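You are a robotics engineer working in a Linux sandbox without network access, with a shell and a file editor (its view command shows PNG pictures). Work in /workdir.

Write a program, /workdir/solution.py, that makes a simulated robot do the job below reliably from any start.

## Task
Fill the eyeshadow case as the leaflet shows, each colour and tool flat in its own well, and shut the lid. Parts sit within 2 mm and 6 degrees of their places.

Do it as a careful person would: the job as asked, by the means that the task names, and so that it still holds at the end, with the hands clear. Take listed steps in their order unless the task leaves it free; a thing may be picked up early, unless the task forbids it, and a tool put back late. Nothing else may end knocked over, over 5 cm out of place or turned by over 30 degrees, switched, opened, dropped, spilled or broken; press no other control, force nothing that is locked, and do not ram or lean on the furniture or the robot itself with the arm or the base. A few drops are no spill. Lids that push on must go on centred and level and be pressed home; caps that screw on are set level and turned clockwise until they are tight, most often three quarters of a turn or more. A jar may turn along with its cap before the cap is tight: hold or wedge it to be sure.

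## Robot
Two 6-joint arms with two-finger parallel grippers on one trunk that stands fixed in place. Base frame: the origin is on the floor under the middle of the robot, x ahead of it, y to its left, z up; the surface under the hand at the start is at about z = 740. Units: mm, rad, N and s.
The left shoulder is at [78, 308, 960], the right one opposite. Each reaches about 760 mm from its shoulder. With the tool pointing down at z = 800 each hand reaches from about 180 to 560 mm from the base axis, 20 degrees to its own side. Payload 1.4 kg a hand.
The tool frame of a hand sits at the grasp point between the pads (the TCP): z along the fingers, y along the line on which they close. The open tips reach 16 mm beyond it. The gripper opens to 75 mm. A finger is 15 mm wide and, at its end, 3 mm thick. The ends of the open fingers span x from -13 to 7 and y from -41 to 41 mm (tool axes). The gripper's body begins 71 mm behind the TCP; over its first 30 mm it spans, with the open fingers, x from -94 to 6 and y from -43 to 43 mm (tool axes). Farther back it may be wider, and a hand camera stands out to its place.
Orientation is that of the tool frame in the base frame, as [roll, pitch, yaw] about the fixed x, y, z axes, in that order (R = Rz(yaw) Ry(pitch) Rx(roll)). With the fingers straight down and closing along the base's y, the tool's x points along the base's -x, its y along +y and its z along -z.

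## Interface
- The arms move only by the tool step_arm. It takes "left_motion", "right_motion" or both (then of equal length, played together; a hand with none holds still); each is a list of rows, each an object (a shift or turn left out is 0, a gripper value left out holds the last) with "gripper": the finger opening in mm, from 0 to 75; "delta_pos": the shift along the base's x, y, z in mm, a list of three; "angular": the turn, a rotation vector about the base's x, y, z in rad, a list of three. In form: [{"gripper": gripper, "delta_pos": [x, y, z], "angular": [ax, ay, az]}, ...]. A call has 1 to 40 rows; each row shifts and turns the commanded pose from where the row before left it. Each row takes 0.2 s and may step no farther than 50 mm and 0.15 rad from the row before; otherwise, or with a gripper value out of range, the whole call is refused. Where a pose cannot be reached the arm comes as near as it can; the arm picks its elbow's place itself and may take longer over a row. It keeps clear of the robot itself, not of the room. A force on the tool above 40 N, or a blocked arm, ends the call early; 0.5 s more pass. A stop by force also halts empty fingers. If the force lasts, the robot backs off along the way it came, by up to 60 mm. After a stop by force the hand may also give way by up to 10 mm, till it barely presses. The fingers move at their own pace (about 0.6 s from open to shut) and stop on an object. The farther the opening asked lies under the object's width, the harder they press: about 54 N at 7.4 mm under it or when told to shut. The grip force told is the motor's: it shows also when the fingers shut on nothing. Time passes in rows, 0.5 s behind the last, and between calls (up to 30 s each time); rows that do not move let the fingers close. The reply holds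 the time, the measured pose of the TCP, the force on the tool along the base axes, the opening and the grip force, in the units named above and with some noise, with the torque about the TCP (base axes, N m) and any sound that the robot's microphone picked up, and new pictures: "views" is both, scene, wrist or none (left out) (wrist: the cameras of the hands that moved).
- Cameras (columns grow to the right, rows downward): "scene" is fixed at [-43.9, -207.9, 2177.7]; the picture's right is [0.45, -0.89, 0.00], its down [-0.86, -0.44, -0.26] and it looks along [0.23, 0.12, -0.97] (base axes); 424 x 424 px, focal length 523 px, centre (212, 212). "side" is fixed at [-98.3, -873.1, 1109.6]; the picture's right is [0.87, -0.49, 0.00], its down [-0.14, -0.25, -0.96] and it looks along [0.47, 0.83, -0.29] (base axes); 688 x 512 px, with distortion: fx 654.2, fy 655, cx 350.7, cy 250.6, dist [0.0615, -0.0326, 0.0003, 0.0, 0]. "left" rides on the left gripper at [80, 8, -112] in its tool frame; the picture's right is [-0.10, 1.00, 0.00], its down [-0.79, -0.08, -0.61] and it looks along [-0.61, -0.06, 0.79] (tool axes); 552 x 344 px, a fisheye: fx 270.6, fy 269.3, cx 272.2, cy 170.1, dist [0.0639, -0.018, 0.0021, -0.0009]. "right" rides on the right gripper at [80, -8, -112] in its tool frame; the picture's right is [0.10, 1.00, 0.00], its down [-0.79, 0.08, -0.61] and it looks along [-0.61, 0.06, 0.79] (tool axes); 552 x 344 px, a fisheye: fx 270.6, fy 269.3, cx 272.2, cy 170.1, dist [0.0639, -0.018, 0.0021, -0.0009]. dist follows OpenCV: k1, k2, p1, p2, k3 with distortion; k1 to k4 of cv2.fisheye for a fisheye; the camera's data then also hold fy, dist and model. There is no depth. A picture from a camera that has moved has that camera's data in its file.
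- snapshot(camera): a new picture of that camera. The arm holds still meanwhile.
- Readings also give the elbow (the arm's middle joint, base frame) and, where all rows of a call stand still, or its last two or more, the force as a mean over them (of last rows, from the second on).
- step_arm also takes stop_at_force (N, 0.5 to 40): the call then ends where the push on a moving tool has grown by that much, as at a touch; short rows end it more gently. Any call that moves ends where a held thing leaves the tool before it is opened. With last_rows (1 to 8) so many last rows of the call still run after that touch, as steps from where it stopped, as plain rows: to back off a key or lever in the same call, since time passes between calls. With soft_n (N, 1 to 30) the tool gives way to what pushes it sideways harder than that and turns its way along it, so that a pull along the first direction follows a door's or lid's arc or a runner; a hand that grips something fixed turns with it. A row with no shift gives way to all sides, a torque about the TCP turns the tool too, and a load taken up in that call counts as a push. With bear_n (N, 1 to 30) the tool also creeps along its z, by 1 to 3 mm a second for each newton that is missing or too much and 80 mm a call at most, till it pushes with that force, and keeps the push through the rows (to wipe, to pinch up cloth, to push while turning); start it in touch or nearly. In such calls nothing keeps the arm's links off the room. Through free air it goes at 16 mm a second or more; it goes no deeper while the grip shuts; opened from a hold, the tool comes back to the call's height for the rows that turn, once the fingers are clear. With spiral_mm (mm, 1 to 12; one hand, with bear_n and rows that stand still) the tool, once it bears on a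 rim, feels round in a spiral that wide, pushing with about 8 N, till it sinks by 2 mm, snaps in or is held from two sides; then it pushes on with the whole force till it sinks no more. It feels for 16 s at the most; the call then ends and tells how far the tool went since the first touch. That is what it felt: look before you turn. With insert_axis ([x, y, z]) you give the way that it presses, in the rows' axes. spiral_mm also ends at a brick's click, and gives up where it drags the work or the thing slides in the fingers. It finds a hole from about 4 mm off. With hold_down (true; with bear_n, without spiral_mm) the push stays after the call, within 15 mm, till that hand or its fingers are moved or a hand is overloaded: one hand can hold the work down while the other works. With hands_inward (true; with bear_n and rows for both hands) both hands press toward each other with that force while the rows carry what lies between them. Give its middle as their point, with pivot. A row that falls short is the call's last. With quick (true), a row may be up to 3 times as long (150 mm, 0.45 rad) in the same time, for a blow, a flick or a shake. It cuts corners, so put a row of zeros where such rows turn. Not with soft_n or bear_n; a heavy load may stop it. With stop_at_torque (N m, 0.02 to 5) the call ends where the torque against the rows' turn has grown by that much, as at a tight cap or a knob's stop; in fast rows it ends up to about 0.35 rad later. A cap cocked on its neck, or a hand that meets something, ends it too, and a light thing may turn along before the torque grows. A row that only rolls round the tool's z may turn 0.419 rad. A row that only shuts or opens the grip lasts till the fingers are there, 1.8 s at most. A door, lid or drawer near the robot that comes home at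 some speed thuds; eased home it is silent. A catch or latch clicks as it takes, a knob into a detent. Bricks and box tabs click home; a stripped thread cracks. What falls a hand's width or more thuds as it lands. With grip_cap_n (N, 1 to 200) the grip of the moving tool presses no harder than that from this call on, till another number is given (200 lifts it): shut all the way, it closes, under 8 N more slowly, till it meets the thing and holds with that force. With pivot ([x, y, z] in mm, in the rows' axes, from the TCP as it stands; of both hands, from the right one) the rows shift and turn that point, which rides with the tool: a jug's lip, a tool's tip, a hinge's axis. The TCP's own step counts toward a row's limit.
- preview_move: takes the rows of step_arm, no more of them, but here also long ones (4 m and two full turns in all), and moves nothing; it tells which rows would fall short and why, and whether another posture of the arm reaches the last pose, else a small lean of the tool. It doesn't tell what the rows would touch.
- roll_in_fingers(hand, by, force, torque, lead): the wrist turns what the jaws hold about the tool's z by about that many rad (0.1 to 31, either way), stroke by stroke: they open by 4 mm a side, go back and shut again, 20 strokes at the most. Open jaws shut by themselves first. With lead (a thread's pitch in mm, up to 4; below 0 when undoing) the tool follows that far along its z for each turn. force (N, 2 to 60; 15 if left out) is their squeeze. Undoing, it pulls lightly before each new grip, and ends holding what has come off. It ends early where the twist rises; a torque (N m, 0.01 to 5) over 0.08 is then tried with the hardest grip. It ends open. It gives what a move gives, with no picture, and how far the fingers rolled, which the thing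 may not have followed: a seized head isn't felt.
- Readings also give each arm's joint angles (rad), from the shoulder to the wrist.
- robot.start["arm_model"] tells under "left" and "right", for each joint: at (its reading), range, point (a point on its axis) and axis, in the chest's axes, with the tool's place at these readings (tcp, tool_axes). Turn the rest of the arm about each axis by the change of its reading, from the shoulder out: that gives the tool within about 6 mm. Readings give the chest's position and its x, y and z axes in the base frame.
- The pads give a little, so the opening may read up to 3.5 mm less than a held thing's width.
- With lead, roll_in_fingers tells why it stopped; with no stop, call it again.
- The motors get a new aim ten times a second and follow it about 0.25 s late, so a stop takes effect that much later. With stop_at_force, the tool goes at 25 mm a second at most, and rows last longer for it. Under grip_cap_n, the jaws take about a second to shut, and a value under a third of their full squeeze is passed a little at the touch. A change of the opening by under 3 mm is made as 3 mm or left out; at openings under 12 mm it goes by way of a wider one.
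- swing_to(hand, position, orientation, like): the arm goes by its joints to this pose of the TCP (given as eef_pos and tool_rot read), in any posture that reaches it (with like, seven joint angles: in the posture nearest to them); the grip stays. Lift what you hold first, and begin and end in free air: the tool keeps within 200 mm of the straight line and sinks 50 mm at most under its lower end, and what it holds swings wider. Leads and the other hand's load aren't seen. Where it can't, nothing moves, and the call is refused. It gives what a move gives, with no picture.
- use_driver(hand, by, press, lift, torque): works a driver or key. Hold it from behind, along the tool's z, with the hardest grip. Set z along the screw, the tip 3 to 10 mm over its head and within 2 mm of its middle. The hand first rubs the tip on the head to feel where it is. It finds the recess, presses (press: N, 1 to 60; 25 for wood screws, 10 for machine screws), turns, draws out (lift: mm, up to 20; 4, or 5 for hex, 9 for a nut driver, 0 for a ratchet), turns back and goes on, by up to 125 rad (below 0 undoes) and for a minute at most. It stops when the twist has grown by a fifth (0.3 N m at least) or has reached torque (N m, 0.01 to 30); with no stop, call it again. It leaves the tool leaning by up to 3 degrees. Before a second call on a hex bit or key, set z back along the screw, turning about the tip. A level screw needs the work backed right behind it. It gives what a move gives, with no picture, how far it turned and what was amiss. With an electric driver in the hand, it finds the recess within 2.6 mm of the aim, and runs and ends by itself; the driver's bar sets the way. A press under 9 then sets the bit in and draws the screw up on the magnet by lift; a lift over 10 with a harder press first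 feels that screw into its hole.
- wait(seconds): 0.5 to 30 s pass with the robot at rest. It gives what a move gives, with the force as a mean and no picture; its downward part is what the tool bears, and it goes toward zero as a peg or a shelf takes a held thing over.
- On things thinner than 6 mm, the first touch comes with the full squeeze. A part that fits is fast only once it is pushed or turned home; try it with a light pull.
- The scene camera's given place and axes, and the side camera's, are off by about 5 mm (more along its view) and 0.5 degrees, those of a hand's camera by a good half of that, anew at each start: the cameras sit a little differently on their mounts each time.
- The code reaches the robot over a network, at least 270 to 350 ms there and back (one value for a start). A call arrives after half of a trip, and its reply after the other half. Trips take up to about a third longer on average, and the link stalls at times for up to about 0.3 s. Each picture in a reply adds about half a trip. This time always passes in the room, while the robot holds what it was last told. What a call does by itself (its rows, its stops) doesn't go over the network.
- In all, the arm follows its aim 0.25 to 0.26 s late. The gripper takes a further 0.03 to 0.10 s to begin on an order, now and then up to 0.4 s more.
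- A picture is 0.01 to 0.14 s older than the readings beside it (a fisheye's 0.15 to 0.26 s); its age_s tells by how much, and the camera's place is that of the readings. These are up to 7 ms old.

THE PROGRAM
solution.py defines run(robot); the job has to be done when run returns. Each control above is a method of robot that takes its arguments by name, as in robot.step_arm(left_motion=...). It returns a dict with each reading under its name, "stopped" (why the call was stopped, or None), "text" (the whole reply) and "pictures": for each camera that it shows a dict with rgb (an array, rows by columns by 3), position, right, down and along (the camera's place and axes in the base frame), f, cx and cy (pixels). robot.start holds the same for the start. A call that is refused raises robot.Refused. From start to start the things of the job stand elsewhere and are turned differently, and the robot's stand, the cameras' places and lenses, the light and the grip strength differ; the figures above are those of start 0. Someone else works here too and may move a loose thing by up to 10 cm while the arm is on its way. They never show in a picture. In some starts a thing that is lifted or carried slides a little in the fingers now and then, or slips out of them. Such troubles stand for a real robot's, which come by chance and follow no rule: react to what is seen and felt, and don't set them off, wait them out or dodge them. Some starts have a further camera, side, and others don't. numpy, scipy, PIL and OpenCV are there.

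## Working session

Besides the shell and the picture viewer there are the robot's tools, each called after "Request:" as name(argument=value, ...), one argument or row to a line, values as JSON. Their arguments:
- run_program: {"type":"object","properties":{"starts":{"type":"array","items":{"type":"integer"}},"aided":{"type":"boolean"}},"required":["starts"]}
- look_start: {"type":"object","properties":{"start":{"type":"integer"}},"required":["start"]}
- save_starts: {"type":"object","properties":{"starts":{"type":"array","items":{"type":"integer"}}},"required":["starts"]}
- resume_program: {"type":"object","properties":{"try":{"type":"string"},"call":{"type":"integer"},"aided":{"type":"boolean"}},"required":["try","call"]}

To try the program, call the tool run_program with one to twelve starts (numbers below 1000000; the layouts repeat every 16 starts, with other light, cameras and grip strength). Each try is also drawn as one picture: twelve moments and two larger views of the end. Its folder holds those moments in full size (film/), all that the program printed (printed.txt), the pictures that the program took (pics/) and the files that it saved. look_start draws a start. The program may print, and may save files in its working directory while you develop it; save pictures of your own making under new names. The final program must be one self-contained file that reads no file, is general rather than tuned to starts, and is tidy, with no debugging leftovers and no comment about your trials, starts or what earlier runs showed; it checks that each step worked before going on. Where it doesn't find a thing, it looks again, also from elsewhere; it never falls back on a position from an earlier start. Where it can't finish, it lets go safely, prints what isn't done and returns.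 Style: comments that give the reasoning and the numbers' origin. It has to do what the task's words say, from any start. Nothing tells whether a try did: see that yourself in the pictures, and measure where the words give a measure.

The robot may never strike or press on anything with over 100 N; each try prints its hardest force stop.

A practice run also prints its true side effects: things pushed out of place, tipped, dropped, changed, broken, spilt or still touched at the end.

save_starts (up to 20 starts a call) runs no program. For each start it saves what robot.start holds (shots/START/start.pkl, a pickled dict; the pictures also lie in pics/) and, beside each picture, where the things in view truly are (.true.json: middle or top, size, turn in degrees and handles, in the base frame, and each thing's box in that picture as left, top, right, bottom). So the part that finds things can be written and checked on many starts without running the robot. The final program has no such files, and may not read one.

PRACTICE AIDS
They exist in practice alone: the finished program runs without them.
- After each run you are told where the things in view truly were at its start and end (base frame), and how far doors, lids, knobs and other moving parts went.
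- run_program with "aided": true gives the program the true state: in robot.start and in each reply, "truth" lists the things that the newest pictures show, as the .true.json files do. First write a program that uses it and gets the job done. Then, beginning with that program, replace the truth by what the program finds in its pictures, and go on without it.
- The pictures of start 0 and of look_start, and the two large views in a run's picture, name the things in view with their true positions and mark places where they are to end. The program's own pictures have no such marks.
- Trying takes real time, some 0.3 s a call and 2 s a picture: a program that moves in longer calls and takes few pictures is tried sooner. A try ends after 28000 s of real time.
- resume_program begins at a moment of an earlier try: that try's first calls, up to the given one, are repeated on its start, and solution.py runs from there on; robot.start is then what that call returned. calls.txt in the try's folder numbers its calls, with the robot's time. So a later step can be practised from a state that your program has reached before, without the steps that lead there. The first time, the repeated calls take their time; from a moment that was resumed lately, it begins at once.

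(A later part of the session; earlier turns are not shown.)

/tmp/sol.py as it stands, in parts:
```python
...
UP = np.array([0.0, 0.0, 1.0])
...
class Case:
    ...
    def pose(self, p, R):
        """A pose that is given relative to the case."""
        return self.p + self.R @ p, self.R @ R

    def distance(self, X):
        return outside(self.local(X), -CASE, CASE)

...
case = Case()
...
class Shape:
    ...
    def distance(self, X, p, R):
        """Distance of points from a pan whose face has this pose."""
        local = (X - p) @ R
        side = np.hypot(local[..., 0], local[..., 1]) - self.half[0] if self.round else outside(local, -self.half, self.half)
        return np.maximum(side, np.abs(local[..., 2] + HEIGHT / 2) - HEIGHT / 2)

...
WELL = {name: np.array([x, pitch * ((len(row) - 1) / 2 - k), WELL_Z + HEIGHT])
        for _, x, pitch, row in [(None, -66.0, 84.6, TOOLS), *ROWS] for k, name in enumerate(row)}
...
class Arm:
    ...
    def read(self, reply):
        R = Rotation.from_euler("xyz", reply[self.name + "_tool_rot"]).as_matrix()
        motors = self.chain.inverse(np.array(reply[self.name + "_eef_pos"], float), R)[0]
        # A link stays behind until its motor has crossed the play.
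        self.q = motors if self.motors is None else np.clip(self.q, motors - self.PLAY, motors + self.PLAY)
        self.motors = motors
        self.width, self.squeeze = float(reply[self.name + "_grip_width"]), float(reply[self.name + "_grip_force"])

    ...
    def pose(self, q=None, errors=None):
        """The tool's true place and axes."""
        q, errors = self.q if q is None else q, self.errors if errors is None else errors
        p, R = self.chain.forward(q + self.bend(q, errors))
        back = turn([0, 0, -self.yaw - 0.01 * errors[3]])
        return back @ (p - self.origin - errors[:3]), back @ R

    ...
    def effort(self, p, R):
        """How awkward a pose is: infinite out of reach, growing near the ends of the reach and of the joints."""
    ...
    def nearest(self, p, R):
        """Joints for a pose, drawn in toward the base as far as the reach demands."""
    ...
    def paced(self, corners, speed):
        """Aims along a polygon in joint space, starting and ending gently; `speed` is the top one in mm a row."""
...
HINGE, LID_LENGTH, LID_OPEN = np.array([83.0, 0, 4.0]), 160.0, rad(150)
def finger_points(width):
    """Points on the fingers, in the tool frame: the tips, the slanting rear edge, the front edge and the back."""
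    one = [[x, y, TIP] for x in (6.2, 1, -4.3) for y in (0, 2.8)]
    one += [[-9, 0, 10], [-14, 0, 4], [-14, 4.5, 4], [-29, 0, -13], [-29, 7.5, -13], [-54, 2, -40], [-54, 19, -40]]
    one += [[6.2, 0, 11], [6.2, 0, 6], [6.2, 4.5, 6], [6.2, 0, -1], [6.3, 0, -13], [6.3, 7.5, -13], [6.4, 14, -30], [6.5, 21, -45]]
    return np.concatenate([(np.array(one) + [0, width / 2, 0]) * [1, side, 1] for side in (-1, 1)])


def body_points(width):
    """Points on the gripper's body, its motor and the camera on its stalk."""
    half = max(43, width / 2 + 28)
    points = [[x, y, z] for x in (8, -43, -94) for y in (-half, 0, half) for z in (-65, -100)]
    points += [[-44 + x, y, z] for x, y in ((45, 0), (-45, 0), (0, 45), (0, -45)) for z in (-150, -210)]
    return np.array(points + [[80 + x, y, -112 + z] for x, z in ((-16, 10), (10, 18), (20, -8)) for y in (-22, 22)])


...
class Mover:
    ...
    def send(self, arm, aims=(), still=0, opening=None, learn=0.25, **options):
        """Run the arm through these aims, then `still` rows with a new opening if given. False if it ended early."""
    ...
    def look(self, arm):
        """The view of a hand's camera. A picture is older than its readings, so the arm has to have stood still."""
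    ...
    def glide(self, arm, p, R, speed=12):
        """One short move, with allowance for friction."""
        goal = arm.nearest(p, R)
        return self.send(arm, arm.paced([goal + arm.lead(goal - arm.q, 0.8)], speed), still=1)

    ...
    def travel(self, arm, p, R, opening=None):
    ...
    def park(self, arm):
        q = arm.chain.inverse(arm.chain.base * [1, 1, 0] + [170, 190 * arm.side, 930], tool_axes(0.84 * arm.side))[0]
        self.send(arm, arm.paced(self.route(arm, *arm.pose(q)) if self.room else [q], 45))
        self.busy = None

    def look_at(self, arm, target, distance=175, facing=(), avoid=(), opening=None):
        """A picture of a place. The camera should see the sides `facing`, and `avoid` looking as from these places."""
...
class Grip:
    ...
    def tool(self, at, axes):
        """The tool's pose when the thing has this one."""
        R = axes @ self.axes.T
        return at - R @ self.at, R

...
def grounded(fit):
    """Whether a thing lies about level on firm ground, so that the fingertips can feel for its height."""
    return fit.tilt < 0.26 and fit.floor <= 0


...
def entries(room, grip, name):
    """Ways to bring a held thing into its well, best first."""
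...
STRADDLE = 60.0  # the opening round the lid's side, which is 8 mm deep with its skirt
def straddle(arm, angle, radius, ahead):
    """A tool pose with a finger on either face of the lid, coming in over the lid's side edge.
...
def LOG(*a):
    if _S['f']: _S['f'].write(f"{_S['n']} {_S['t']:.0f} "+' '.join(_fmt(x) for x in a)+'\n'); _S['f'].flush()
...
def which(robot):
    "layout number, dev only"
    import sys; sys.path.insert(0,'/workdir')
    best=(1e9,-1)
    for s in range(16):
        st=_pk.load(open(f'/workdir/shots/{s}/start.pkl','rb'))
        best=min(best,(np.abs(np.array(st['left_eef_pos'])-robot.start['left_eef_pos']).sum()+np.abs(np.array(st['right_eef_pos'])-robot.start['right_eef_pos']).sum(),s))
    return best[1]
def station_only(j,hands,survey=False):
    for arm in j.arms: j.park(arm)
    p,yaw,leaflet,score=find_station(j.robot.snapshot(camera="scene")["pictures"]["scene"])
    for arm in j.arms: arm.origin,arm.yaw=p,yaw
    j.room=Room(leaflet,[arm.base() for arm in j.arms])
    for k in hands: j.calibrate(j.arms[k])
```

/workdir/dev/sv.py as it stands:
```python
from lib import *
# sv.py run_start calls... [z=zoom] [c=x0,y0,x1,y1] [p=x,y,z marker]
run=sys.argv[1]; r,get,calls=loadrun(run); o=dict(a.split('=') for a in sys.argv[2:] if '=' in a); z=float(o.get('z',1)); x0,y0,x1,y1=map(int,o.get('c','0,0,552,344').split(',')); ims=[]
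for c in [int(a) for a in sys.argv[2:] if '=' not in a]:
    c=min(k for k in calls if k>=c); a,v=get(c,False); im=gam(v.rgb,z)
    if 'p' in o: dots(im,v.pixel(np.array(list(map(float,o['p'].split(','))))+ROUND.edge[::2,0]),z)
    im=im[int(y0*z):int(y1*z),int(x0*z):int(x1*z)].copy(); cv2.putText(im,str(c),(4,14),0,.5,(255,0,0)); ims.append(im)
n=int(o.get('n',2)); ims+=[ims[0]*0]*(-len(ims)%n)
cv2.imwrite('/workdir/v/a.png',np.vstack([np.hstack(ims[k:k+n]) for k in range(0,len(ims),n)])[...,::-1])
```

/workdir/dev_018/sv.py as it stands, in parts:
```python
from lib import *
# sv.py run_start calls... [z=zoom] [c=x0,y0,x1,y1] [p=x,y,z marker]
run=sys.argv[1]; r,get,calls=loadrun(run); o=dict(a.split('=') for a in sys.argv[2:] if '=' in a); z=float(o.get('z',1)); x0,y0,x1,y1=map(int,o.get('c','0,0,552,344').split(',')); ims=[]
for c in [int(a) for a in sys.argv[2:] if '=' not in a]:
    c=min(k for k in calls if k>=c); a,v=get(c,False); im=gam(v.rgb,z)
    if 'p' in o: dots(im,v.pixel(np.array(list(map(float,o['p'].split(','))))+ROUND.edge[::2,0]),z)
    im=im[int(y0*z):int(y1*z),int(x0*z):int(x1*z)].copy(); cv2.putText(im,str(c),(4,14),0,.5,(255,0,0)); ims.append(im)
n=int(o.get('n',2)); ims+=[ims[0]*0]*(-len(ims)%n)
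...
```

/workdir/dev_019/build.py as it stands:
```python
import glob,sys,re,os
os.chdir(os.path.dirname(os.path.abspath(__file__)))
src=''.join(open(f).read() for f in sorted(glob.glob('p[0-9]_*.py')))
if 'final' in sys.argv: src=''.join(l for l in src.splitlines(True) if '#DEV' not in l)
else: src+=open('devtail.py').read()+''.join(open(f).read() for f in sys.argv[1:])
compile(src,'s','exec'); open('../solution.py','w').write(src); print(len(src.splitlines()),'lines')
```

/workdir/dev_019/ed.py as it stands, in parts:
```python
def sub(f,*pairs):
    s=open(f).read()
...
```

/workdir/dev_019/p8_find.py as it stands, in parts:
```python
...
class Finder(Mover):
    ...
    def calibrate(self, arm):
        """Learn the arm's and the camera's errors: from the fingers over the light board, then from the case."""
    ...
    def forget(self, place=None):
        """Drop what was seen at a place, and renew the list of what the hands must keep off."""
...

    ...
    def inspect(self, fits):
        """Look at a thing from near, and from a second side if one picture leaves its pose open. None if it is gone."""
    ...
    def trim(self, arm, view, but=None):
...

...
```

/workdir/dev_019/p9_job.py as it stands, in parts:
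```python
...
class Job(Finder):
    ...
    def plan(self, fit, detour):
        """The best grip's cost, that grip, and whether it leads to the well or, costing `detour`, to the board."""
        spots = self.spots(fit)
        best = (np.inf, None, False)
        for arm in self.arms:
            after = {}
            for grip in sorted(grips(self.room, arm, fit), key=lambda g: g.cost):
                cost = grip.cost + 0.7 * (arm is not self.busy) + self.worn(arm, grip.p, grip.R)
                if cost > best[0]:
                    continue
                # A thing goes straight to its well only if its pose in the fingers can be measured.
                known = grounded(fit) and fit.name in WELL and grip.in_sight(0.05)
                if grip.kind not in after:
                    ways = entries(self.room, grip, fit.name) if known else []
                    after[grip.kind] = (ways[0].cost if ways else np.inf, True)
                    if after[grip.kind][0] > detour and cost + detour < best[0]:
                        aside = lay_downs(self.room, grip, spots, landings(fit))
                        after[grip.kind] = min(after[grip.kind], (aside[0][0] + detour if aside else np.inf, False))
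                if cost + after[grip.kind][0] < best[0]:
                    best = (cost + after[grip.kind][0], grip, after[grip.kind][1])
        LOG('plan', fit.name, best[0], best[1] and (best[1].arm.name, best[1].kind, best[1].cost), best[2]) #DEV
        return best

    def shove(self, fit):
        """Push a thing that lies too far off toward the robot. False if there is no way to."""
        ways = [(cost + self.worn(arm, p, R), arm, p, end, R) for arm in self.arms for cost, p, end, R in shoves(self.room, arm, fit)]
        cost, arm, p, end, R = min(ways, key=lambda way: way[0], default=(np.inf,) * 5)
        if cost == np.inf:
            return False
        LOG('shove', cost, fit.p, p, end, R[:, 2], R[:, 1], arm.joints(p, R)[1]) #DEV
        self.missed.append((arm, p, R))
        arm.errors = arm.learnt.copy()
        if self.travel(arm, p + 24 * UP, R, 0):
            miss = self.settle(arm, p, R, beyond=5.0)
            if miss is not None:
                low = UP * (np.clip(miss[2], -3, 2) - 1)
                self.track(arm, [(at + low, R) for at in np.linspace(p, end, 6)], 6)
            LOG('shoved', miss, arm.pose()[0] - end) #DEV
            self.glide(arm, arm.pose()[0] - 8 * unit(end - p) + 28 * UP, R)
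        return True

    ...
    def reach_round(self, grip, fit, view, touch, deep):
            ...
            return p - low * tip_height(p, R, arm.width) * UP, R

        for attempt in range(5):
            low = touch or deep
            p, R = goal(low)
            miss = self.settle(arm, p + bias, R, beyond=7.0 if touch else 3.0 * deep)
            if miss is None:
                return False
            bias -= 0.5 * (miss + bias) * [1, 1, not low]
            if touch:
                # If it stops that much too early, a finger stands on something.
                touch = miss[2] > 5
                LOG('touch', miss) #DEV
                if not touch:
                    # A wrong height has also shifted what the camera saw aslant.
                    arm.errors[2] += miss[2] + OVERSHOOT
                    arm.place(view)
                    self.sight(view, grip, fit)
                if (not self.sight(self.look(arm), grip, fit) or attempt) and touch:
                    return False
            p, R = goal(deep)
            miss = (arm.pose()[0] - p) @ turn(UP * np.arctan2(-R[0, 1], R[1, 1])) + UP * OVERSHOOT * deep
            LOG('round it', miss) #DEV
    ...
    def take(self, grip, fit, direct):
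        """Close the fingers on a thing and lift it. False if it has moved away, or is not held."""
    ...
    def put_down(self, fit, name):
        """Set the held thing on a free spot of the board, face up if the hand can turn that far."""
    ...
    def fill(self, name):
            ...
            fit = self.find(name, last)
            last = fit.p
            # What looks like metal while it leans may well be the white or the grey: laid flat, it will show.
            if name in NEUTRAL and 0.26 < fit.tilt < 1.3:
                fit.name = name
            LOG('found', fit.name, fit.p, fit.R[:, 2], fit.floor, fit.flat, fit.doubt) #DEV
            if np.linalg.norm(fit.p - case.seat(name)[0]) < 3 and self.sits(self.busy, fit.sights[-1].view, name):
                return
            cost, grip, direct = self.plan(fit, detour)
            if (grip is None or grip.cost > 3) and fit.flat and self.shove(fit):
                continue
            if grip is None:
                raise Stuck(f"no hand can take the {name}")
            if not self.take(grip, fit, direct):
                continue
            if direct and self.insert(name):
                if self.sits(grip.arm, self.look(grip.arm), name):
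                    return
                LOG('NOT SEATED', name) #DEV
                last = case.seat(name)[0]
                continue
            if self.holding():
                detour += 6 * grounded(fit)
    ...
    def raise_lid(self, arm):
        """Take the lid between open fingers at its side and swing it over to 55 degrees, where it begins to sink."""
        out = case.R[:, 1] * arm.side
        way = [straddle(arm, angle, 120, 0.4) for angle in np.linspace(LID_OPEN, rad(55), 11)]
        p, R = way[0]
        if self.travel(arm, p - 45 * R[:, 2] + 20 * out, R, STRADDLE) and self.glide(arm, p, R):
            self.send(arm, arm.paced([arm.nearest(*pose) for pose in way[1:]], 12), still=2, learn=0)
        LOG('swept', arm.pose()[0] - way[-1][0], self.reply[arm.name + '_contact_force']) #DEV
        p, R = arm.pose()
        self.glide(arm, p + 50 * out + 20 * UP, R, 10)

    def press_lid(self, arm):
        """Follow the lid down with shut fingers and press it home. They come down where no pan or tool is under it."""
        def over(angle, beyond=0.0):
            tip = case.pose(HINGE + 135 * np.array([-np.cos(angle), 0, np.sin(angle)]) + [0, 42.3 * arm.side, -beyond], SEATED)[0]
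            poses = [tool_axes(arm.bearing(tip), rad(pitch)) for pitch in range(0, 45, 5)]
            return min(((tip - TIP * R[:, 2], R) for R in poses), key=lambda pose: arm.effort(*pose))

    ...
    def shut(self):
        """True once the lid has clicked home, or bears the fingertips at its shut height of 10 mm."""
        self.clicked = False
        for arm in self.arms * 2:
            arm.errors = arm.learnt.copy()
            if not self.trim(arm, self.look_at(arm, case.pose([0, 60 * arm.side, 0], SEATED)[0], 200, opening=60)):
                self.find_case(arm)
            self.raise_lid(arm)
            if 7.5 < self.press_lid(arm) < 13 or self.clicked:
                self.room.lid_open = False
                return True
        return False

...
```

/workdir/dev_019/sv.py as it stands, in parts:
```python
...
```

```bash
cd /workdir/dev && cat ed.py && cat > /tmp/e.py <<'E'
from ed import *
f='p9_job.py'
sub(f,'''        if self.travel(arm, p - 45 * R[:, 2] + 20 * out, R, STRADDLE) and self.glide(arm, p, R):
            self.send(arm, arm.paced([arm.nearest(*pose) for pose in way[1:]], 12), still=2, learn=0)
        LOG('swept', arm.pose()[0] - way[-1][0], self.reply[arm.name + '_contact_force']) #DEV
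        p, R = arm.pose()
        self.glide(arm, p + 50 * out + 20 * UP, R, 10)
''','''        if self.travel(arm, p - 45 * R[:, 2] + 20 * out, R, STRADDLE) and self.glide(arm, p, R):
            LOG('straddles', arm.pose()[0] - p, self.reply[arm.name + '_contact_force']) #DEV
            if globals().get('LIDPICS'): self.look(arm) #DEV
            self.send(arm, arm.paced([arm.nearest(*pose) for pose in way[1:]], 12), still=2, learn=0)
        LOG('swept', arm.pose()[0] - way[-1][0], self.reply[arm.name + '_contact_force']) #DEV
        # The rubber pad would drag lid and case along, so it first backs off the lid.
        p, R = arm.pose()
        self.glide(arm, p + 22 * case.R[:, 0], R, 8)
        LOG('backed', arm.pose()[0] - p, self.reply[arm.name + '_contact_force']) #DEV
        if globals().get('LIDPICS'): self.look(arm) #DEV
        self.glide(arm, p + 22 * case.R[:, 0] + 50 * out + 15 * UP, R, 10)
''','''swing it over to 55 degrees, where it begins to sink."""''','''swing it till it leans forward, where its hinge holds it."""''')
sub(f,'''        for arm in self.arms * 2:
''','''        for arm in sorted(self.arms, key=lambda arm: arm.effort(*straddle(arm, LID_OPEN, 120, 0.4))) * 2:
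''')
# things in the way
sub(f,'''        """The best grip's cost, that grip, and whether it leads to the well or, costing `detour`, to the board."""
''','''        """The best grip's cost, that grip, and whether it leads to the well or, costing `detour`, to the board.

        A detour of 0 means that the thing is only to be set aside.
        """
''','''known = grounded(fit) and fit.name in WELL''','''known = detour and grounded(fit) and fit.name in WELL''')
sub(f,'''    def shove(self, fit):
''','''    def hindrance(self, fit, detour, cost):
        """The loose thing that is most in the way, if a plan on a bare board would cost much less than this."""
        others, self.room.loose = self.room.loose, []
        least, grip, direct = self.plan(fit, detour)
        ways = entries(self.room, grip, fit.name)[:1] if direct else []
        self.room.loose = others
        if grip is None or least > cost - 3.5:
            return None
        hand = np.concatenate([finger_points(grip.width + fit.shape.slack), body_points(grip.width)])
        X = np.concatenate([p + hand @ R.T for p, R in [(grip.p, grip.R)] + [grip.tool(*way.pose()) for way in ways]])
        gaps = [(f.shape.distance(X, f.p, f.R).min(), f) for f in others if np.linalg.norm(f.p - fit.p) > 14]
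        gap, other = min(gaps, key=lambda pair: pair[0], default=(np.inf, None))
        return other if gap < 5 else None

    def clear_away(self, other):
        """Set aside a thing that is in the way, or find from near that it was only a gleam. False if it stays."""
        LOG('hindrance', other.name, other.p, other.doubt) #DEV
        fit = self.inspect([other])
        if fit is None or fit.doubt > 4:
            self.forget((fit or other).p)
            return True
        cost, grip, _ = self.plan(fit, 0)
        if cost > 12 or not self.take(grip, fit, False):
            return False
        self.put_down(fit, fit.name)
        return True

    def shove(self, fit):
''')
sub(f,'''            cost, grip, direct = self.plan(fit, detour)
            if (grip is None or grip.cost > 3)''','''            cost, grip, direct = self.plan(fit, detour)
            for _ in range(4):
                other = cost > 4.5 and self.hindrance(fit, detour, cost)
                if not other or not self.clear_away(other):
                    break
                cost, grip, direct = self.plan(fit, detour)
            if (grip is None or grip.cost > 3)''')
sub(f,'''            bias -= 0.5 * (miss + bias) * [1, 1, not low]
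            if touch:
                # If it stops that much too early, a finger stands on something.
                touch = miss[2] > 5
''','''            bias -= 0.5 * (miss + bias) * [1, 1, not low]
            if miss[2] > 8 and attempt:
                return False
            if touch:
                # If it stops that much too early, a finger stands on something.
                touch = miss[2] > 5 + 2 * attempt
''')
E
python3 -c "exec(open('/tmp/e.py').read())"; cat > e_lid2.py <<'E'

CAP=400; LIDPICS=1
def experiment(robot):
    w=which(robot); LOG('layout',w)
    j=Job(robot); station_only(j,[])
    k=min((0,1),key=lambda k:j.arms[k].effort(*straddle(j.arms[k],LID_OPEN,120,.4)))
    if w in (5,4,9): k=1-k
    arm=j.arms[k]; j.calibrate(arm); j.arms=[arm]
    LOG('shut',j.shut()); j.trim(arm,j.look_at(arm,case.p,220)); LOG('case',case.p,np.degrees(case.R[1,0])); j.park(arm)
E
python3 build.py e_lid2.py; grep -n "inspect" p8_find.py p9_job.py
```

```text
def sub(f,*pairs):
    s=open(f).read()
    for a,b in zip(pairs[::2],pairs[1::2]):
        assert s.count(a)==1,(f,a,s.count(a)); s=s.replace(a,b)
    open(f,'w').write(s)
def cut(f,a,b,new):
    s=open(f).read(); i=s.index(a); j=s.index(b,i) if b else len(s); open(f,'w').write(s[:i]+new+s[j:])
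2356 lines
p8_find.py:115:    def inspect(self, fits):
p8_find.py:194:        views, limit, inspected = self.search(last), 4.5, []
p8_find.py:198:                if fits[0] in inspected:
p8_find.py:201:                    fit = self.inspect(fits)
p8_find.py:204:                inspected.append(fit)
p9_job.py:66:        fit = self.inspect([other])
```

Request:
run_program(
  starts=[90,93,5,84,15,11,9,10],
  aided=true,
)

```text
start 90: the program ran to its end; ended at 204 s after 63 calls; force stops 0; side effects: none; picture: runs/021_start90/film.png
truly, at the start (base frame, mm): white eyeshadow pan middle [374.0, 237.0, 751.0], turned 88.0 degrees; yellow eyeshadow pan middle [691.0, 83.0, 756.0], turned -31.0 degrees; orange eyeshadow pan middle [370.0, 61.0, 753.0], turned -93.0 degrees; red eyeshadow pan middle [533.0, 239.0, 751.0], turned 92.0 degrees; pink eyeshadow pan middle [370.0, 189.0, 754.0], turned -90.0 degrees; purple eyeshadow pan middle [746.0, 201.0, 745.0], turned -125.0 degrees; green eyeshadow pan middle [510.0, 124.0, 756.0], turned -103.0 degrees; teal eyeshadow pan middle [562.0, 95.0, 756.0], turned 41.0 degrees; blue eyeshadow pan middle [460.0, 114.0, 756.0], turned 95.0 degrees; grey eyeshadow pan middle [620.0, 95.0, 756.0], turned -91.0 degrees; brown eyeshadow pan middle [453.0, 241.0, 750.0], turned 104.0 degrees; black eyeshadow pan middle [353.0, 111.0, 744.0], turned 82.0 degrees; deep pearl pan middle [464.0, -513.0, 744.0], turned 0.0 degrees; deep champagne pan middle [580.0, -432.0, 756.0], turned 168.0 degrees; deep rose pan middle [389.0, -381.0, 756.0], turned -101.0 degrees; deep bronze pan middle [517.0, -329.0, 756.0], turned 16.0 degrees
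truly, at the end (base frame, mm): white eyeshadow pan middle [374.0, 237.0, 751.0], turned 88.0 degrees; yellow eyeshadow pan middle [691.0, 83.0, 756.0], turned -31.0 degrees; orange eyeshadow pan middle [370.0, 61.0, 753.0], turned -93.0 degrees; red eyeshadow pan middle [533.0, 239.0, 751.0], turned 92.0 degrees; pink eyeshadow pan middle [370.0, 189.0, 754.0], turned -90.0 degrees; purple eyeshadow pan middle [746.0, 201.0, 745.0], turned -125.0 degrees; green eyeshadow pan middle [510.0, 124.0, 756.0], turned -103.0 degrees; teal eyeshadow pan middle [562.0, 95.0, 756.0], turned 41.0 degrees; blue eyeshadow pan middle [460.0, 114.0, 756.0], turned 95.0 degrees; grey eyeshadow pan middle [620.0, 95.0, 756.0], turned -91.0 degrees; brown eyeshadow pan middle [453.0, 241.0, 750.0], turned 104.0 degrees; black eyeshadow pan middle [353.0, 111.0, 744.0], turned 82.0 degrees; deep pearl pan middle [464.0, -513.0, 744.0], turned 0.0 degrees; deep champagne pan middle [580.0, -432.0, 756.0], turned 168.0 degrees; deep rose pan middle [389.0, -381.0, 756.0], turned -101.0 degrees; deep bronze pan middle [517.0, -329.0, 756.0], turned 16.0 degrees

start 93: the program ran to its end; ended at 159 s after 46 calls; force stops 0; side effects: none; picture: runs/021_start93/film.png
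truly, at the start (base frame, mm): white eyeshadow pan middle [459.0, 24.0, 756.0], turned -85.0 degrees; yellow eyeshadow pan middle [627.0, 141.0, 756.0], turned -108.0 degrees; orange eyeshadow pan middle [346.0, 148.0, 756.0], turned -130.0 degrees; red eyeshadow pan middle [493.0, 151.0, 756.0], turned 13.0 degrees; pink eyeshadow pan middle [402.0, 85.0, 756.0], turned -147.0 degrees; purple eyeshadow pan middle [621.0, 27.0, 756.0], turned 83.0 degrees; green eyeshadow pan middle [518.0, 76.0, 756.0], turned 112.0 degrees; teal eyeshadow pan middle [402.0, 155.0, 756.0], turned -51.0 degrees; blue eyeshadow pan middle [549.0, 189.0, 751.0], turned -178.0 degrees; grey eyeshadow pan middle [722.0, 96.0, 745.0], turned 52.0 degrees; brown eyeshadow pan middle [407.0, 38.0, 756.0], turned -89.0 degrees; black eyeshadow pan middle [347.0, 65.0, 756.0], turned -102.0 degrees; deep pearl pan middle [427.0, -441.0, 756.0], turned -161.0 degrees; deep champagne pan middle [389.0, -503.0, 755.0], turned 168.0 degrees; deep rose pan middle [331.0, -437.0, 756.0], turned 2.0 degrees; deep bronze pan middle [469.0, -339.0, 756.0], turned -135.0 degrees
truly, at the end (base frame, mm): white eyeshadow pan middle [459.0, 24.0, 756.0], turned -85.0 degrees; yellow eyeshadow pan middle [627.0, 141.0, 756.0], turned -108.0 degrees; orange eyeshadow pan middle [346.0, 148.0, 756.0], turned -130.0 degrees; red eyeshadow pan middle [493.0, 151.0, 756.0], turned 13.0 degrees; pink eyeshadow pan middle [402.0, 85.0, 756.0], turned -147.0 degrees; purple eyeshadow pan middle [621.0, 27.0, 756.0], turned 83.0 degrees; green eyeshadow pan middle [518.0, 76.0, 756.0], turned 112.0 degrees; teal eyeshadow pan middle [402.0, 155.0, 756.0], turned -51.0 degrees; blue eyeshadow pan middle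 [549.0, 189.0, 751.0], turned -178.0 degrees; grey eyeshadow pan middle [722.0, 96.0, 745.0], turned 52.0 degrees; brown eyeshadow pan middle [407.0, 38.0, 756.0], turned -89.0 degrees; black eyeshadow pan middle [347.0, 65.0, 756.0], turned -102.0 degrees; deep pearl pan middle [427.0, -441.0, 756.0], turned -161.0 degrees; deep champagne pan middle [389.0, -504.0, 755.0], turned 168.0 degrees; deep rose pan middle [331.0, -437.0, 756.0], turned 2.0 degrees; deep bronze pan middle [469.0, -339.0, 756.0], turned -135.0 degrees

start 5: the program ran to its end; ended at 159 s after 46 calls; force stops 0; side effects: none; picture: runs/021_start5/film.png
truly, at the start (base frame, mm): white eyeshadow pan middle [571.0, 154.0, 756.0], turned -174.0 degrees; yellow eyeshadow pan middle [655.0, 252.0, 756.0], turned 148.0 degrees; orange eyeshadow pan middle [601.0, 286.0, 752.0], turned -72.0 degrees; red eyeshadow pan middle [531.0, 206.0, 756.0], turned 126.0 degrees; pink eyeshadow pan middle [524.0, 257.0, 756.0], turned -170.0 degrees; purple eyeshadow pan middle [639.0, 165.0, 756.0], turned 141.0 degrees; green eyeshadow pan middle [558.0, 107.0, 756.0], turned 72.0 degrees; teal eyeshadow pan middle [425.0, 244.0, 756.0], turned 3.0 degrees; blue eyeshadow pan middle [370.0, 151.0, 751.0], turned -4.0 degrees; grey eyeshadow pan middle [601.0, 229.0, 756.0], turned -30.0 degrees; brown eyeshadow pan middle [458.0, 196.0, 756.0], turned 146.0 degrees; black eyeshadow pan middle [375.0, 241.0, 753.0], turned -95.0 degrees; deep pearl pan middle [406.0, -356.0, 756.0], turned -61.0 degrees; deep champagne pan middle [524.0, -378.0, 756.0], turned -123.0 degrees; deep rose pan middle [411.0, -298.0, 756.0], turned 0.0 degrees; deep bronze pan middle [372.0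, -99.0, 753.0], turned -62.0 degrees
truly, at the end (base frame, mm): white eyeshadow pan middle [571.0, 154.0, 756.0], turned -174.0 degrees; yellow eyeshadow pan middle [655.0, 252.0, 756.0], turned 148.0 degrees; orange eyeshadow pan middle [601.0, 286.0, 752.0], turned -72.0 degrees; red eyeshadow pan middle [531.0, 206.0, 756.0], turned 126.0 degrees; pink eyeshadow pan middle [524.0, 257.0, 756.0], turned -170.0 degrees; purple eyeshadow pan middle [639.0, 165.0, 756.0], turned 141.0 degrees; green eyeshadow pan middle [558.0, 107.0, 756.0], turned 72.0 degrees; teal eyeshadow pan middle [425.0, 244.0, 756.0], turned 3.0 degrees; blue eyeshadow pan middle [370.0, 151.0, 751.0], turned -5.0 degrees; grey eyeshadow pan middle [601.0, 229.0, 756.0], turned -30.0 degrees; brown eyeshadow pan middle [458.0, 196.0, 756.0], turned 146.0 degrees; black eyeshadow pan middle [375.0, 241.0, 753.0], turned -95.0 degrees; deep pearl pan middle [406.0, -356.0, 756.0], turned -61.0 degrees; deep champagne pan middle [524.0, -378.0, 756.0], turned -123.0 degrees; deep rose pan middle [411.0, -298.0, 756.0], turned 0.0 degrees; deep bronze pan middle [372.0, -99.0, 753.0], turned -62.0 degrees

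start 84: the program ran to its end; ended at 166 s after 46 calls; force stops 0; side effects: none; picture: runs/021_start84/film.png
truly, at the start (base frame, mm): white eyeshadow pan middle [240.0, 226.0, 756.0], turned -120.0 degrees; yellow eyeshadow pan middle [543.0, 291.0, 756.0], turned -30.0 degrees; orange eyeshadow pan middle [309.0, 252.0, 756.0], turned -35.0 degrees; red eyeshadow pan middle [373.0, 315.0, 756.0], turned -110.0 degrees; pink eyeshadow pan middle [225.0, 152.0, 753.0], turned -86.0 degrees; purple eyeshadow pan middle [463.0, 238.0, 756.0], turned -54.0 degrees; green eyeshadow pan middle [225.0, 308.0, 753.0], turned 50.0 degrees; teal eyeshadow pan middle [325.0, 328.0, 756.0], turned 115.0 degrees; blue eyeshadow pan middle [372.0, 268.0, 756.0], turned -117.0 degrees; grey eyeshadow pan middle [598.0, 264.0, 745.0], turned -164.0 degrees; brown eyeshadow pan middle [352.0, 167.0, 756.0], turned 14.0 degrees; black eyeshadow pan middle [367.0, 215.0, 756.0], turned 46.0 degrees; deep pearl pan middle [236.0, -343.0, 756.0], turned 69.0 degrees; deep champagne pan middle [287.0, -334.0, 756.0], turned -96.0 degrees; deep rose pan middle [403.0, -358.0, 753.0], turned 12.0 degrees; deep bronze pan middle [385.0, -207.0, 756.0], turned -96.0 degrees
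truly, at the end (base frame, mm): white eyeshadow pan middle [240.0, 226.0, 756.0], turned -120.0 degrees; yellow eyeshadow pan middle [543.0, 291.0, 756.0], turned -30.0 degrees; orange eyeshadow pan middle [309.0, 252.0, 756.0], turned -35.0 degrees; red eyeshadow pan middle [373.0, 315.0, 756.0], turned -110.0 degrees; pink eyeshadow pan middle [225.0, 152.0, 753.0], turned -85.0 degrees; purple eyeshadow pan middle [463.0, 238.0, 756.0], turned -54.0 degrees; green eyeshadow pan middle [225.0, 308.0, 753.0], turned 50.0 degrees; teal eyeshadow pan middle [325.0, 328.0, 756.0], turned 115.0 degrees; blue eyeshadow pan middle [372.0, 268.0, 756.0], turned -117.0 degrees; grey eyeshadow pan middle [598.0, 264.0, 745.0], turned -164.0 degrees; brown eyeshadow pan middle [352.0, 167.0, 756.0], turned 14.0 degrees; black eyeshadow pan middle [367.0, 215.0, 756.0], turned 46.0 degrees; deep pearl pan middle [236.0, -343.0, 756.0], turned 69.0 degrees; deep champagne pan middle [287.0, -334.0, 756.0], turned -96.0 degrees; deep rose pan middle [403.0, -358.0, 753.0], turned 12.0 degrees; deep bronze pan middle [385.0, -207.0, 756.0], turned -96.0 degrees

start 15: the program ran to its end; ended at 163 s after 46 calls; force stops 0; side effects: none; picture: runs/021_start15/film.png
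truly, at the start (base frame, mm): white eyeshadow pan middle [285.0, 167.0, 756.0], turned 96.0 degrees; yellow eyeshadow pan middle [557.0, 214.0, 756.0], turned 57.0 degrees; orange eyeshadow pan middle [222.0, -80.0, 751.0], turned -106.0 degrees; red eyeshadow pan middle [254.0, 260.0, 756.0], turned -90.0 degrees; pink eyeshadow pan middle [406.0, 230.0, 756.0], turned -141.0 degrees; purple eyeshadow pan middle [506.0, 189.0, 756.0], turned -30.0 degrees; green eyeshadow pan middle [345.0, 289.0, 751.0], turned 88.0 degrees; teal eyeshadow pan middle [337.0, 181.0, 756.0], turned -175.0 degrees; blue eyeshadow pan middle [490.0, 289.0, 751.0], turned -112.0 degrees; grey eyeshadow pan middle [540.0, 139.0, 756.0], turned -159.0 degrees; brown eyeshadow pan middle [240.0, 102.0, 756.0], turned -1.0 degrees; black eyeshadow pan middle [234.0, 151.0, 756.0], turned -112.0 degrees; deep pearl pan middle [226.0, -307.0, 755.0], turned -64.0 degrees; deep champagne pan middle [360.0, -270.0, 756.0], turned -4.0 degrees; deep rose pan middle [243.0, -236.0, 756.0], turned 97.0 degrees; deep bronze pan middle [381.0, -406.0, 753.0], turned 172.0 degrees
truly, at the end (base frame, mm): white eyeshadow pan middle [285.0, 167.0, 756.0], turned 96.0 degrees; yellow eyeshadow pan middle [557.0, 214.0, 756.0], turned 57.0 degrees; orange eyeshadow pan middle [221.0, -80.0, 751.0], turned -106.0 degrees; red eyeshadow pan middle [254.0, 260.0, 756.0], turned -90.0 degrees; pink eyeshadow pan middle [406.0, 230.0, 756.0], turned -141.0 degrees; purple eyeshadow pan middle [506.0, 189.0, 756.0], turned -30.0 degrees; green eyeshadow pan middle [345.0, 289.0, 751.0], turned 88.0 degrees; teal eyeshadow pan middle [337.0, 181.0, 756.0], turned -175.0 degrees; blue eyeshadow pan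 middle [490.0, 289.0, 751.0], turned -112.0 degrees; grey eyeshadow pan middle [540.0, 139.0, 756.0], turned -159.0 degrees; brown eyeshadow pan middle [240.0, 102.0, 756.0], turned -1.0 degrees; black eyeshadow pan middle [234.0, 151.0, 756.0], turned -112.0 degrees; deep pearl pan middle [226.0, -307.0, 755.0], turned -64.0 degrees; deep champagne pan middle [360.0, -270.0, 756.0], turned -4.0 degrees; deep rose pan middle [243.0, -236.0, 756.0], turned 97.0 degrees; deep bronze pan middle [381.0, -406.0, 753.0], turned 173.0 degrees

start 11: the program ran to its end; ended at 157 s after 46 calls; force stops 0; side effects: none; picture: runs/021_start11/film.png
truly, at the start (base frame, mm): white eyeshadow pan middle [334.0, 369.0, 756.0], turned 76.0 degrees; yellow eyeshadow pan middle [619.0, 269.0, 756.0], turned 5.0 degrees; orange eyeshadow pan middle [354.0, 305.0, 756.0], turned -107.0 degrees; red eyeshadow pan middle [433.0, 387.0, 752.0], turned 164.0 degrees; pink eyeshadow pan middle [407.0, 284.0, 756.0], turned -121.0 degrees; purple eyeshadow pan middle [642.0, 207.0, 756.0], turned 6.0 degrees; green eyeshadow pan middle [523.0, 224.0, 756.0], turned 26.0 degrees; teal eyeshadow pan middle [380.0, 359.0, 756.0], turned 1.0 degrees; blue eyeshadow pan middle [456.0, 226.0, 756.0], turned 70.0 degrees; grey eyeshadow pan middle [735.0, 278.0, 745.0], turned -124.0 degrees; brown eyeshadow pan middle [360.0, 212.0, 756.0], turned -137.0 degrees; black eyeshadow pan middle [456.0, 332.0, 756.0], turned 47.0 degrees; deep pearl pan middle [543.0, -288.0, 756.0], turned -142.0 degrees; deep champagne pan middle [357.0, -255.0, 756.0], turned -39.0 degrees; deep rose pan middle [360.0, -175.0, 756.0], turned 143.0 degrees; deep bronze pan middle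 [438.0, -248.0, 756.0], turned 159.0 degrees
truly, at the end (base frame, mm): white eyeshadow pan middle [334.0, 369.0, 756.0], turned 76.0 degrees; yellow eyeshadow pan middle [619.0, 269.0, 756.0], turned 5.0 degrees; orange eyeshadow pan middle [354.0, 305.0, 756.0], turned -107.0 degrees; red eyeshadow pan middle [433.0, 387.0, 752.0], turned 164.0 degrees; pink eyeshadow pan middle [407.0, 284.0, 756.0], turned -121.0 degrees; purple eyeshadow pan middle [642.0, 207.0, 756.0], turned 6.0 degrees; green eyeshadow pan middle [523.0, 224.0, 756.0], turned 26.0 degrees; teal eyeshadow pan middle [380.0, 359.0, 756.0], turned 1.0 degrees; blue eyeshadow pan middle [456.0, 226.0, 756.0], turned 70.0 degrees; grey eyeshadow pan middle [735.0, 278.0, 745.0], turned -124.0 degrees; brown eyeshadow pan middle [360.0, 212.0, 756.0], turned -137.0 degrees; black eyeshadow pan middle [456.0, 332.0, 756.0], turned 47.0 degrees; deep pearl pan middle [543.0, -288.0, 756.0], turned -142.0 degrees; deep champagne pan middle [357.0, -255.0, 756.0], turned -39.0 degrees; deep rose pan middle [360.0, -175.0, 756.0], turned 143.0 degrees; deep bronze pan middle [438.0, -248.0, 756.0], turned 159.0 degrees

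start 9: the program ran to its end; ended at 165 s after 46 calls; force stops 0; side effects: none; picture: runs/021_start9/film.png
truly, at the start (base frame, mm): white eyeshadow pan middle [409.0, 74.0, 756.0], turned -85.0 degrees; yellow eyeshadow pan middle [683.0, 174.0, 745.0], turned -12.0 degrees; orange eyeshadow pan middle [504.0, 228.0, 756.0], turned -158.0 degrees; red eyeshadow pan middle [292.0, 167.0, 756.0], turned 142.0 degrees; pink eyeshadow pan middle [412.0, 224.0, 756.0], turned -162.0 degrees; purple eyeshadow pan middle [621.0, 212.0, 750.0], turned 72.0 degrees; green eyeshadow pan middle [473.0, 74.0, 756.0], turned 26.0 degrees; teal eyeshadow pan middle [344.0, 225.0, 756.0], turned -75.0 degrees; blue eyeshadow pan middle [464.0, 126.0, 756.0], turned -70.0 degrees; grey eyeshadow pan middle [592.0, 139.0, 756.0], turned 92.0 degrees; brown eyeshadow pan middle [269.0, 49.0, 751.0], turned 132.0 degrees; black eyeshadow pan middle [333.0, 66.0, 756.0], turned -110.0 degrees; deep pearl pan middle [277.0, -319.0, 755.0], turned -5.0 degrees; deep champagne pan middle [394.0, -461.0, 753.0], turned 119.0 degrees; deep rose pan middle [342.0, -379.0, 756.0], turned -74.0 degrees; deep bronze pan middle [275.0, -452.0, 754.0], turned 41.0 degrees
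truly, at the end (base frame, mm): white eyeshadow pan middle [409.0, 74.0, 756.0], turned -85.0 degrees; yellow eyeshadow pan middle [683.0, 174.0, 745.0], turned -12.0 degrees; orange eyeshadow pan middle [504.0, 228.0, 756.0], turned -158.0 degrees; red eyeshadow pan middle [292.0, 167.0, 756.0], turned 142.0 degrees; pink eyeshadow pan middle [412.0, 224.0, 756.0], turned -162.0 degrees; purple eyeshadow pan middle [621.0, 212.0, 750.0], turned 72.0 degrees; green eyeshadow pan middle [473.0, 74.0, 756.0], turned 26.0 degrees; teal eyeshadow pan middle [344.0, 225.0, 756.0], turned -75.0 degrees; blue eyeshadow pan middle [464.0, 126.0, 756.0], turned -70.0 degrees; grey eyeshadow pan middle [592.0, 139.0, 756.0], turned 92.0 degrees; brown eyeshadow pan middle [269.0, 48.0, 750.0], turned 132.0 degrees; black eyeshadow pan middle [333.0, 66.0, 756.0], turned -110.0 degrees; deep pearl pan middle [277.0, -319.0, 755.0], turned -5.0 degrees; deep champagne pan middle [394.0, -461.0, 753.0], turned 119.0 degrees; deep rose pan middle [342.0, -379.0, 756.0], turned -74.0 degrees; deep bronze pan middle [275.0, -452.0, 754.0], turned 41.0 degrees

start 10: the program ran to its end; ended at 159 s after 46 calls; force stops 0; side effects: none; picture: runs/021_start10/film.png
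truly, at the start (base frame, mm): white eyeshadow pan middle [374.0, 237.0, 751.0], turned 88.0 degrees; yellow eyeshadow pan middle [691.0, 83.0, 756.0], turned -31.0 degrees; orange eyeshadow pan middle [370.0, 61.0, 753.0], turned -93.0 degrees; red eyeshadow pan middle [533.0, 239.0, 751.0], turned 92.0 degrees; pink eyeshadow pan middle [370.0, 189.0, 754.0], turned -90.0 degrees; purple eyeshadow pan middle [746.0, 201.0, 745.0], turned -125.0 degrees; green eyeshadow pan middle [510.0, 124.0, 756.0], turned -103.0 degrees; teal eyeshadow pan middle [562.0, 95.0, 756.0], turned 41.0 degrees; blue eyeshadow pan middle [460.0, 114.0, 756.0], turned 95.0 degrees; grey eyeshadow pan middle [620.0, 95.0, 756.0], turned -91.0 degrees; brown eyeshadow pan middle [453.0, 241.0, 750.0], turned 104.0 degrees; black eyeshadow pan middle [353.0, 111.0, 744.0], turned 82.0 degrees; deep pearl pan middle [464.0, -513.0, 744.0], turned 0.0 degrees; deep champagne pan middle [580.0, -432.0, 756.0], turned 168.0 degrees; deep rose pan middle [389.0, -381.0, 756.0], turned -101.0 degrees; deep bronze pan middle [517.0, -329.0, 756.0], turned 16.0 degrees
truly, at the end (base frame, mm): white eyeshadow pan middle [374.0, 237.0, 751.0], turned 89.0 degrees; yellow eyeshadow pan middle [691.0, 83.0, 756.0], turned -31.0 degrees; orange eyeshadow pan middle [370.0, 61.0, 753.0], turned -93.0 degrees; red eyeshadow pan middle [533.0, 239.0, 751.0], turned 92.0 degrees; pink eyeshadow pan middle [370.0, 189.0, 754.0], turned -90.0 degrees; purple eyeshadow pan middle [746.0, 201.0, 745.0], turned -125.0 degrees; green eyeshadow pan middle [510.0, 124.0, 756.0], turned -103.0 degrees; teal eyeshadow pan middle [562.0, 95.0, 756.0], turned 41.0 degrees; blue eyeshadow pan middle [460.0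, 114.0, 756.0], turned 95.0 degrees; grey eyeshadow pan middle [620.0, 95.0, 756.0], turned -91.0 degrees; brown eyeshadow pan middle [453.0, 241.0, 750.0], turned 104.0 degrees; black eyeshadow pan middle [353.0, 111.0, 744.0], turned 82.0 degrees; deep pearl pan middle [464.0, -513.0, 744.0], turned 0.0 degrees; deep champagne pan middle [580.0, -432.0, 756.0], turned 168.0 degrees; deep rose pan middle [389.0, -381.0, 756.0], turned -101.0 degrees; deep bronze pan middle [517.0, -329.0, 756.0], turned 16.0 degrees
```

```bash
cd /workdir; for s in 90 93 5 84 15 11 9 10; do echo "== $s"; grep -E "calibrated|straddles|swept|backed|pressed|TEXT|STOP|shut|case " runs/021_start$s/log.txt | cut -c1-75 | tr '\n' '|'; echo; done; cd dev; python3 sv.py 021_start90 31 34 35 37 48 52 n=3; grep -c . ../runs/021_start90/log.txt
```

```text
== 90
22 54 calibrated left 0.89 [22.48 -8.02 -1.12 -1.19  0.55 -0.99 -6.81 -1.66|33 112 straddles [-15.61  15.18 -31.09] (6.70 -1.90 -3.00)|37 121 swept [-10.21   7.23 -20.04] (-1.70 1.30 -1.20)|38 124 backed [20.76  0.11 -0.51] (-4.30 0.80 1.50)|43 145 pressed 3.32 False (-3.70 2.50 6.20)|49 159 straddles [-11.32  16.82  -7.3 ] (5.80 0.70 0.70)|52 167 swept [ -9.78   6.84 -19.31] (-2.30 0.90 -2.00)|53 170 backed [21.25 -0.29 -0.03] (-2.70 0.40 -0.20)|58 191 pressed 3.17 False (-5.60 4.50 6.30)|59 194 shut False|62 198 case [ 0.65 -0.29  0.  ] -0.56|
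== 93
22 52 calibrated right 0.89 [ 8.15 -9.04 -3.73 -0.9  -0.24  1.73 -4.84  0.5|33 119 straddles [-0.26 -1.46  2.61] (0.10 0.10 1.80)|35 126 swept [ 11.65 -11.23   4.22] (1.60 -3.60 1.10)|36 129 backed [19.86  0.53 -1.8 ] (-3.20 1.20 0.10)|40 144 TEXT (heard: click)|41 148 pressed 8.50 True (0.50 -1.00 15.80)|42 151 shut True|45 155 case [3.54 1.59 0.  ] 1.16|
== 5
22 54 calibrated left 0.89 [ 1.54  2.93  0.66  1.15  0.75 -0.12 -1.96  1.9 |33 116 straddles [ 0.14 -0.13  3.08] (-5.90 1.30 1.80)|35 124 swept [15.71 14.23  3.97] (2.90 2.80 1.30)|36 126 backed [23.12  1.57  2.03] (-3.70 0.80 -0.10)|40 142 TEXT (heard: click)|41 145 pressed 11.41 True (-6.30 5.40 10.50)|42 148 shut True|45 153 case [0.3  0.25 0.  ] 0.21|
== 84
22 53 calibrated left 0.91 [ 5.78 -3.12 -2.05 -0.54  0.52  0.94 -2.89 -1.85|33 125 straddles [-0.97 -0.57  1.22] (-1.60 1.40 1.70)|35 132 swept [18.11 12.53  7.48] (2.40 5.10 2.20)|36 135 backed [20.59 -0.02 -1.58] (-2.70 0.20 1.20)|40 150 TEXT (heard: click)|41 154 pressed 8.94 True (-0.10 1.20 14.90)|42 157 shut True|45 161 case [ 3.28 -0.55  0.  ] -1.06|
== 15
22 54 calibrated right 0.91 [-12.27   6.68  -1.94   0.42   0.14   1.59   0.|33 121 straddles [-1.53  0.2   0.19] (-2.50 -0.50 2.00)|35 128 swept [ 21.26 -12.4   10.8 ] (1.20 -4.70 2.80)|36 131 backed [25.09 -1.04  1.3 ] (-0.30 -0.30 -0.20)|40 147 TEXT (heard: click)|41 151 pressed 8.55 True (0.20 -1.20 19.70)|42 154 shut True|45 158 case [2.06 1.23 0.  ] 0.83|
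== 11
22 52 calibrated left 0.87 [-19.84  -2.64  -1.85  -0.87   0.52   2.63   4.9|33 117 straddles [-0.49 -0.39  2.74] (-4.10 0.70 1.80)|35 124 swept [15.29 14.08  6.52] (2.40 3.60 1.90)|36 127 backed [22.62  1.54 -1.16] (-3.10 -0.10 -0.50)|40 142 TEXT (heard: click)|41 145 pressed 8.43 True (0.30 0.20 12.90)|42 148 shut True|45 153 case [2.88 0.24 0.  ] -0.20|
== 9
22 54 calibrated left 0.92 [-1.23 -0.65  0.58 -0.67  1.24 -0.66  0.26 -0.59|33 124 straddles [0.59 1.2  1.78] (-5.30 1.80 2.10)|35 131 swept [20.16 13.6   6.91] (2.90 3.50 1.00)|36 134 backed [23.08  1.98 -0.92] (-2.70 0.10 0.90)|40 148 TEXT (heard: click)|41 152 pressed 10.44 True (0.70 -0.10 11.60)|42 155 shut True|45 160 case [ 3.61 -0.41  0.  ] 0.01|
== 10
22 54 calibrated right 0.88 [-10.86   3.55  -2.32  -0.58  -0.15   1.97  -2.|33 118 straddles [ 1.29 -0.46  1.66] (-5.20 0.30 2.60)|35 125 swept [ 12.91 -14.51   3.89] (3.70 -2.30 0.60)|36 128 backed [21.59 -0.58 -1.39] (-3.70 1.30 -0.30)|40 143 TEXT (heard: click)|41 147 pressed 9.30 True (4.40 2.20 12.10)|42 150 shut True|45 155 case [ 2.47 -0.13  0.  ] 0.21|
27Traceback (most recent call last):
  File "/workdir/dev/sv.py", line 3, in <module>
    run=sys.argv[1]; r,get,calls=loadrun(run); o=dict(a.split('=') for a in sys.argv[2:] if '=' in a); z=float(o.get('z',1)); x0,y0,x1,y1=map(int,o.get('c','0,0,552,344').split(',')); ims=[]
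                                 ~~~~~~~^^^^^
  File "/workdir/dev/lib.py", line 45, in loadrun
    for a in arms.values(): a.origin,a.yaw=r['origin'],r['yaw']; a.learnt=r['learnt'][a.name]; a.errors=a.learnt.copy()
                                                                          ~~~~~~~~~~~^^^^^^^^
KeyError: 'right'
```

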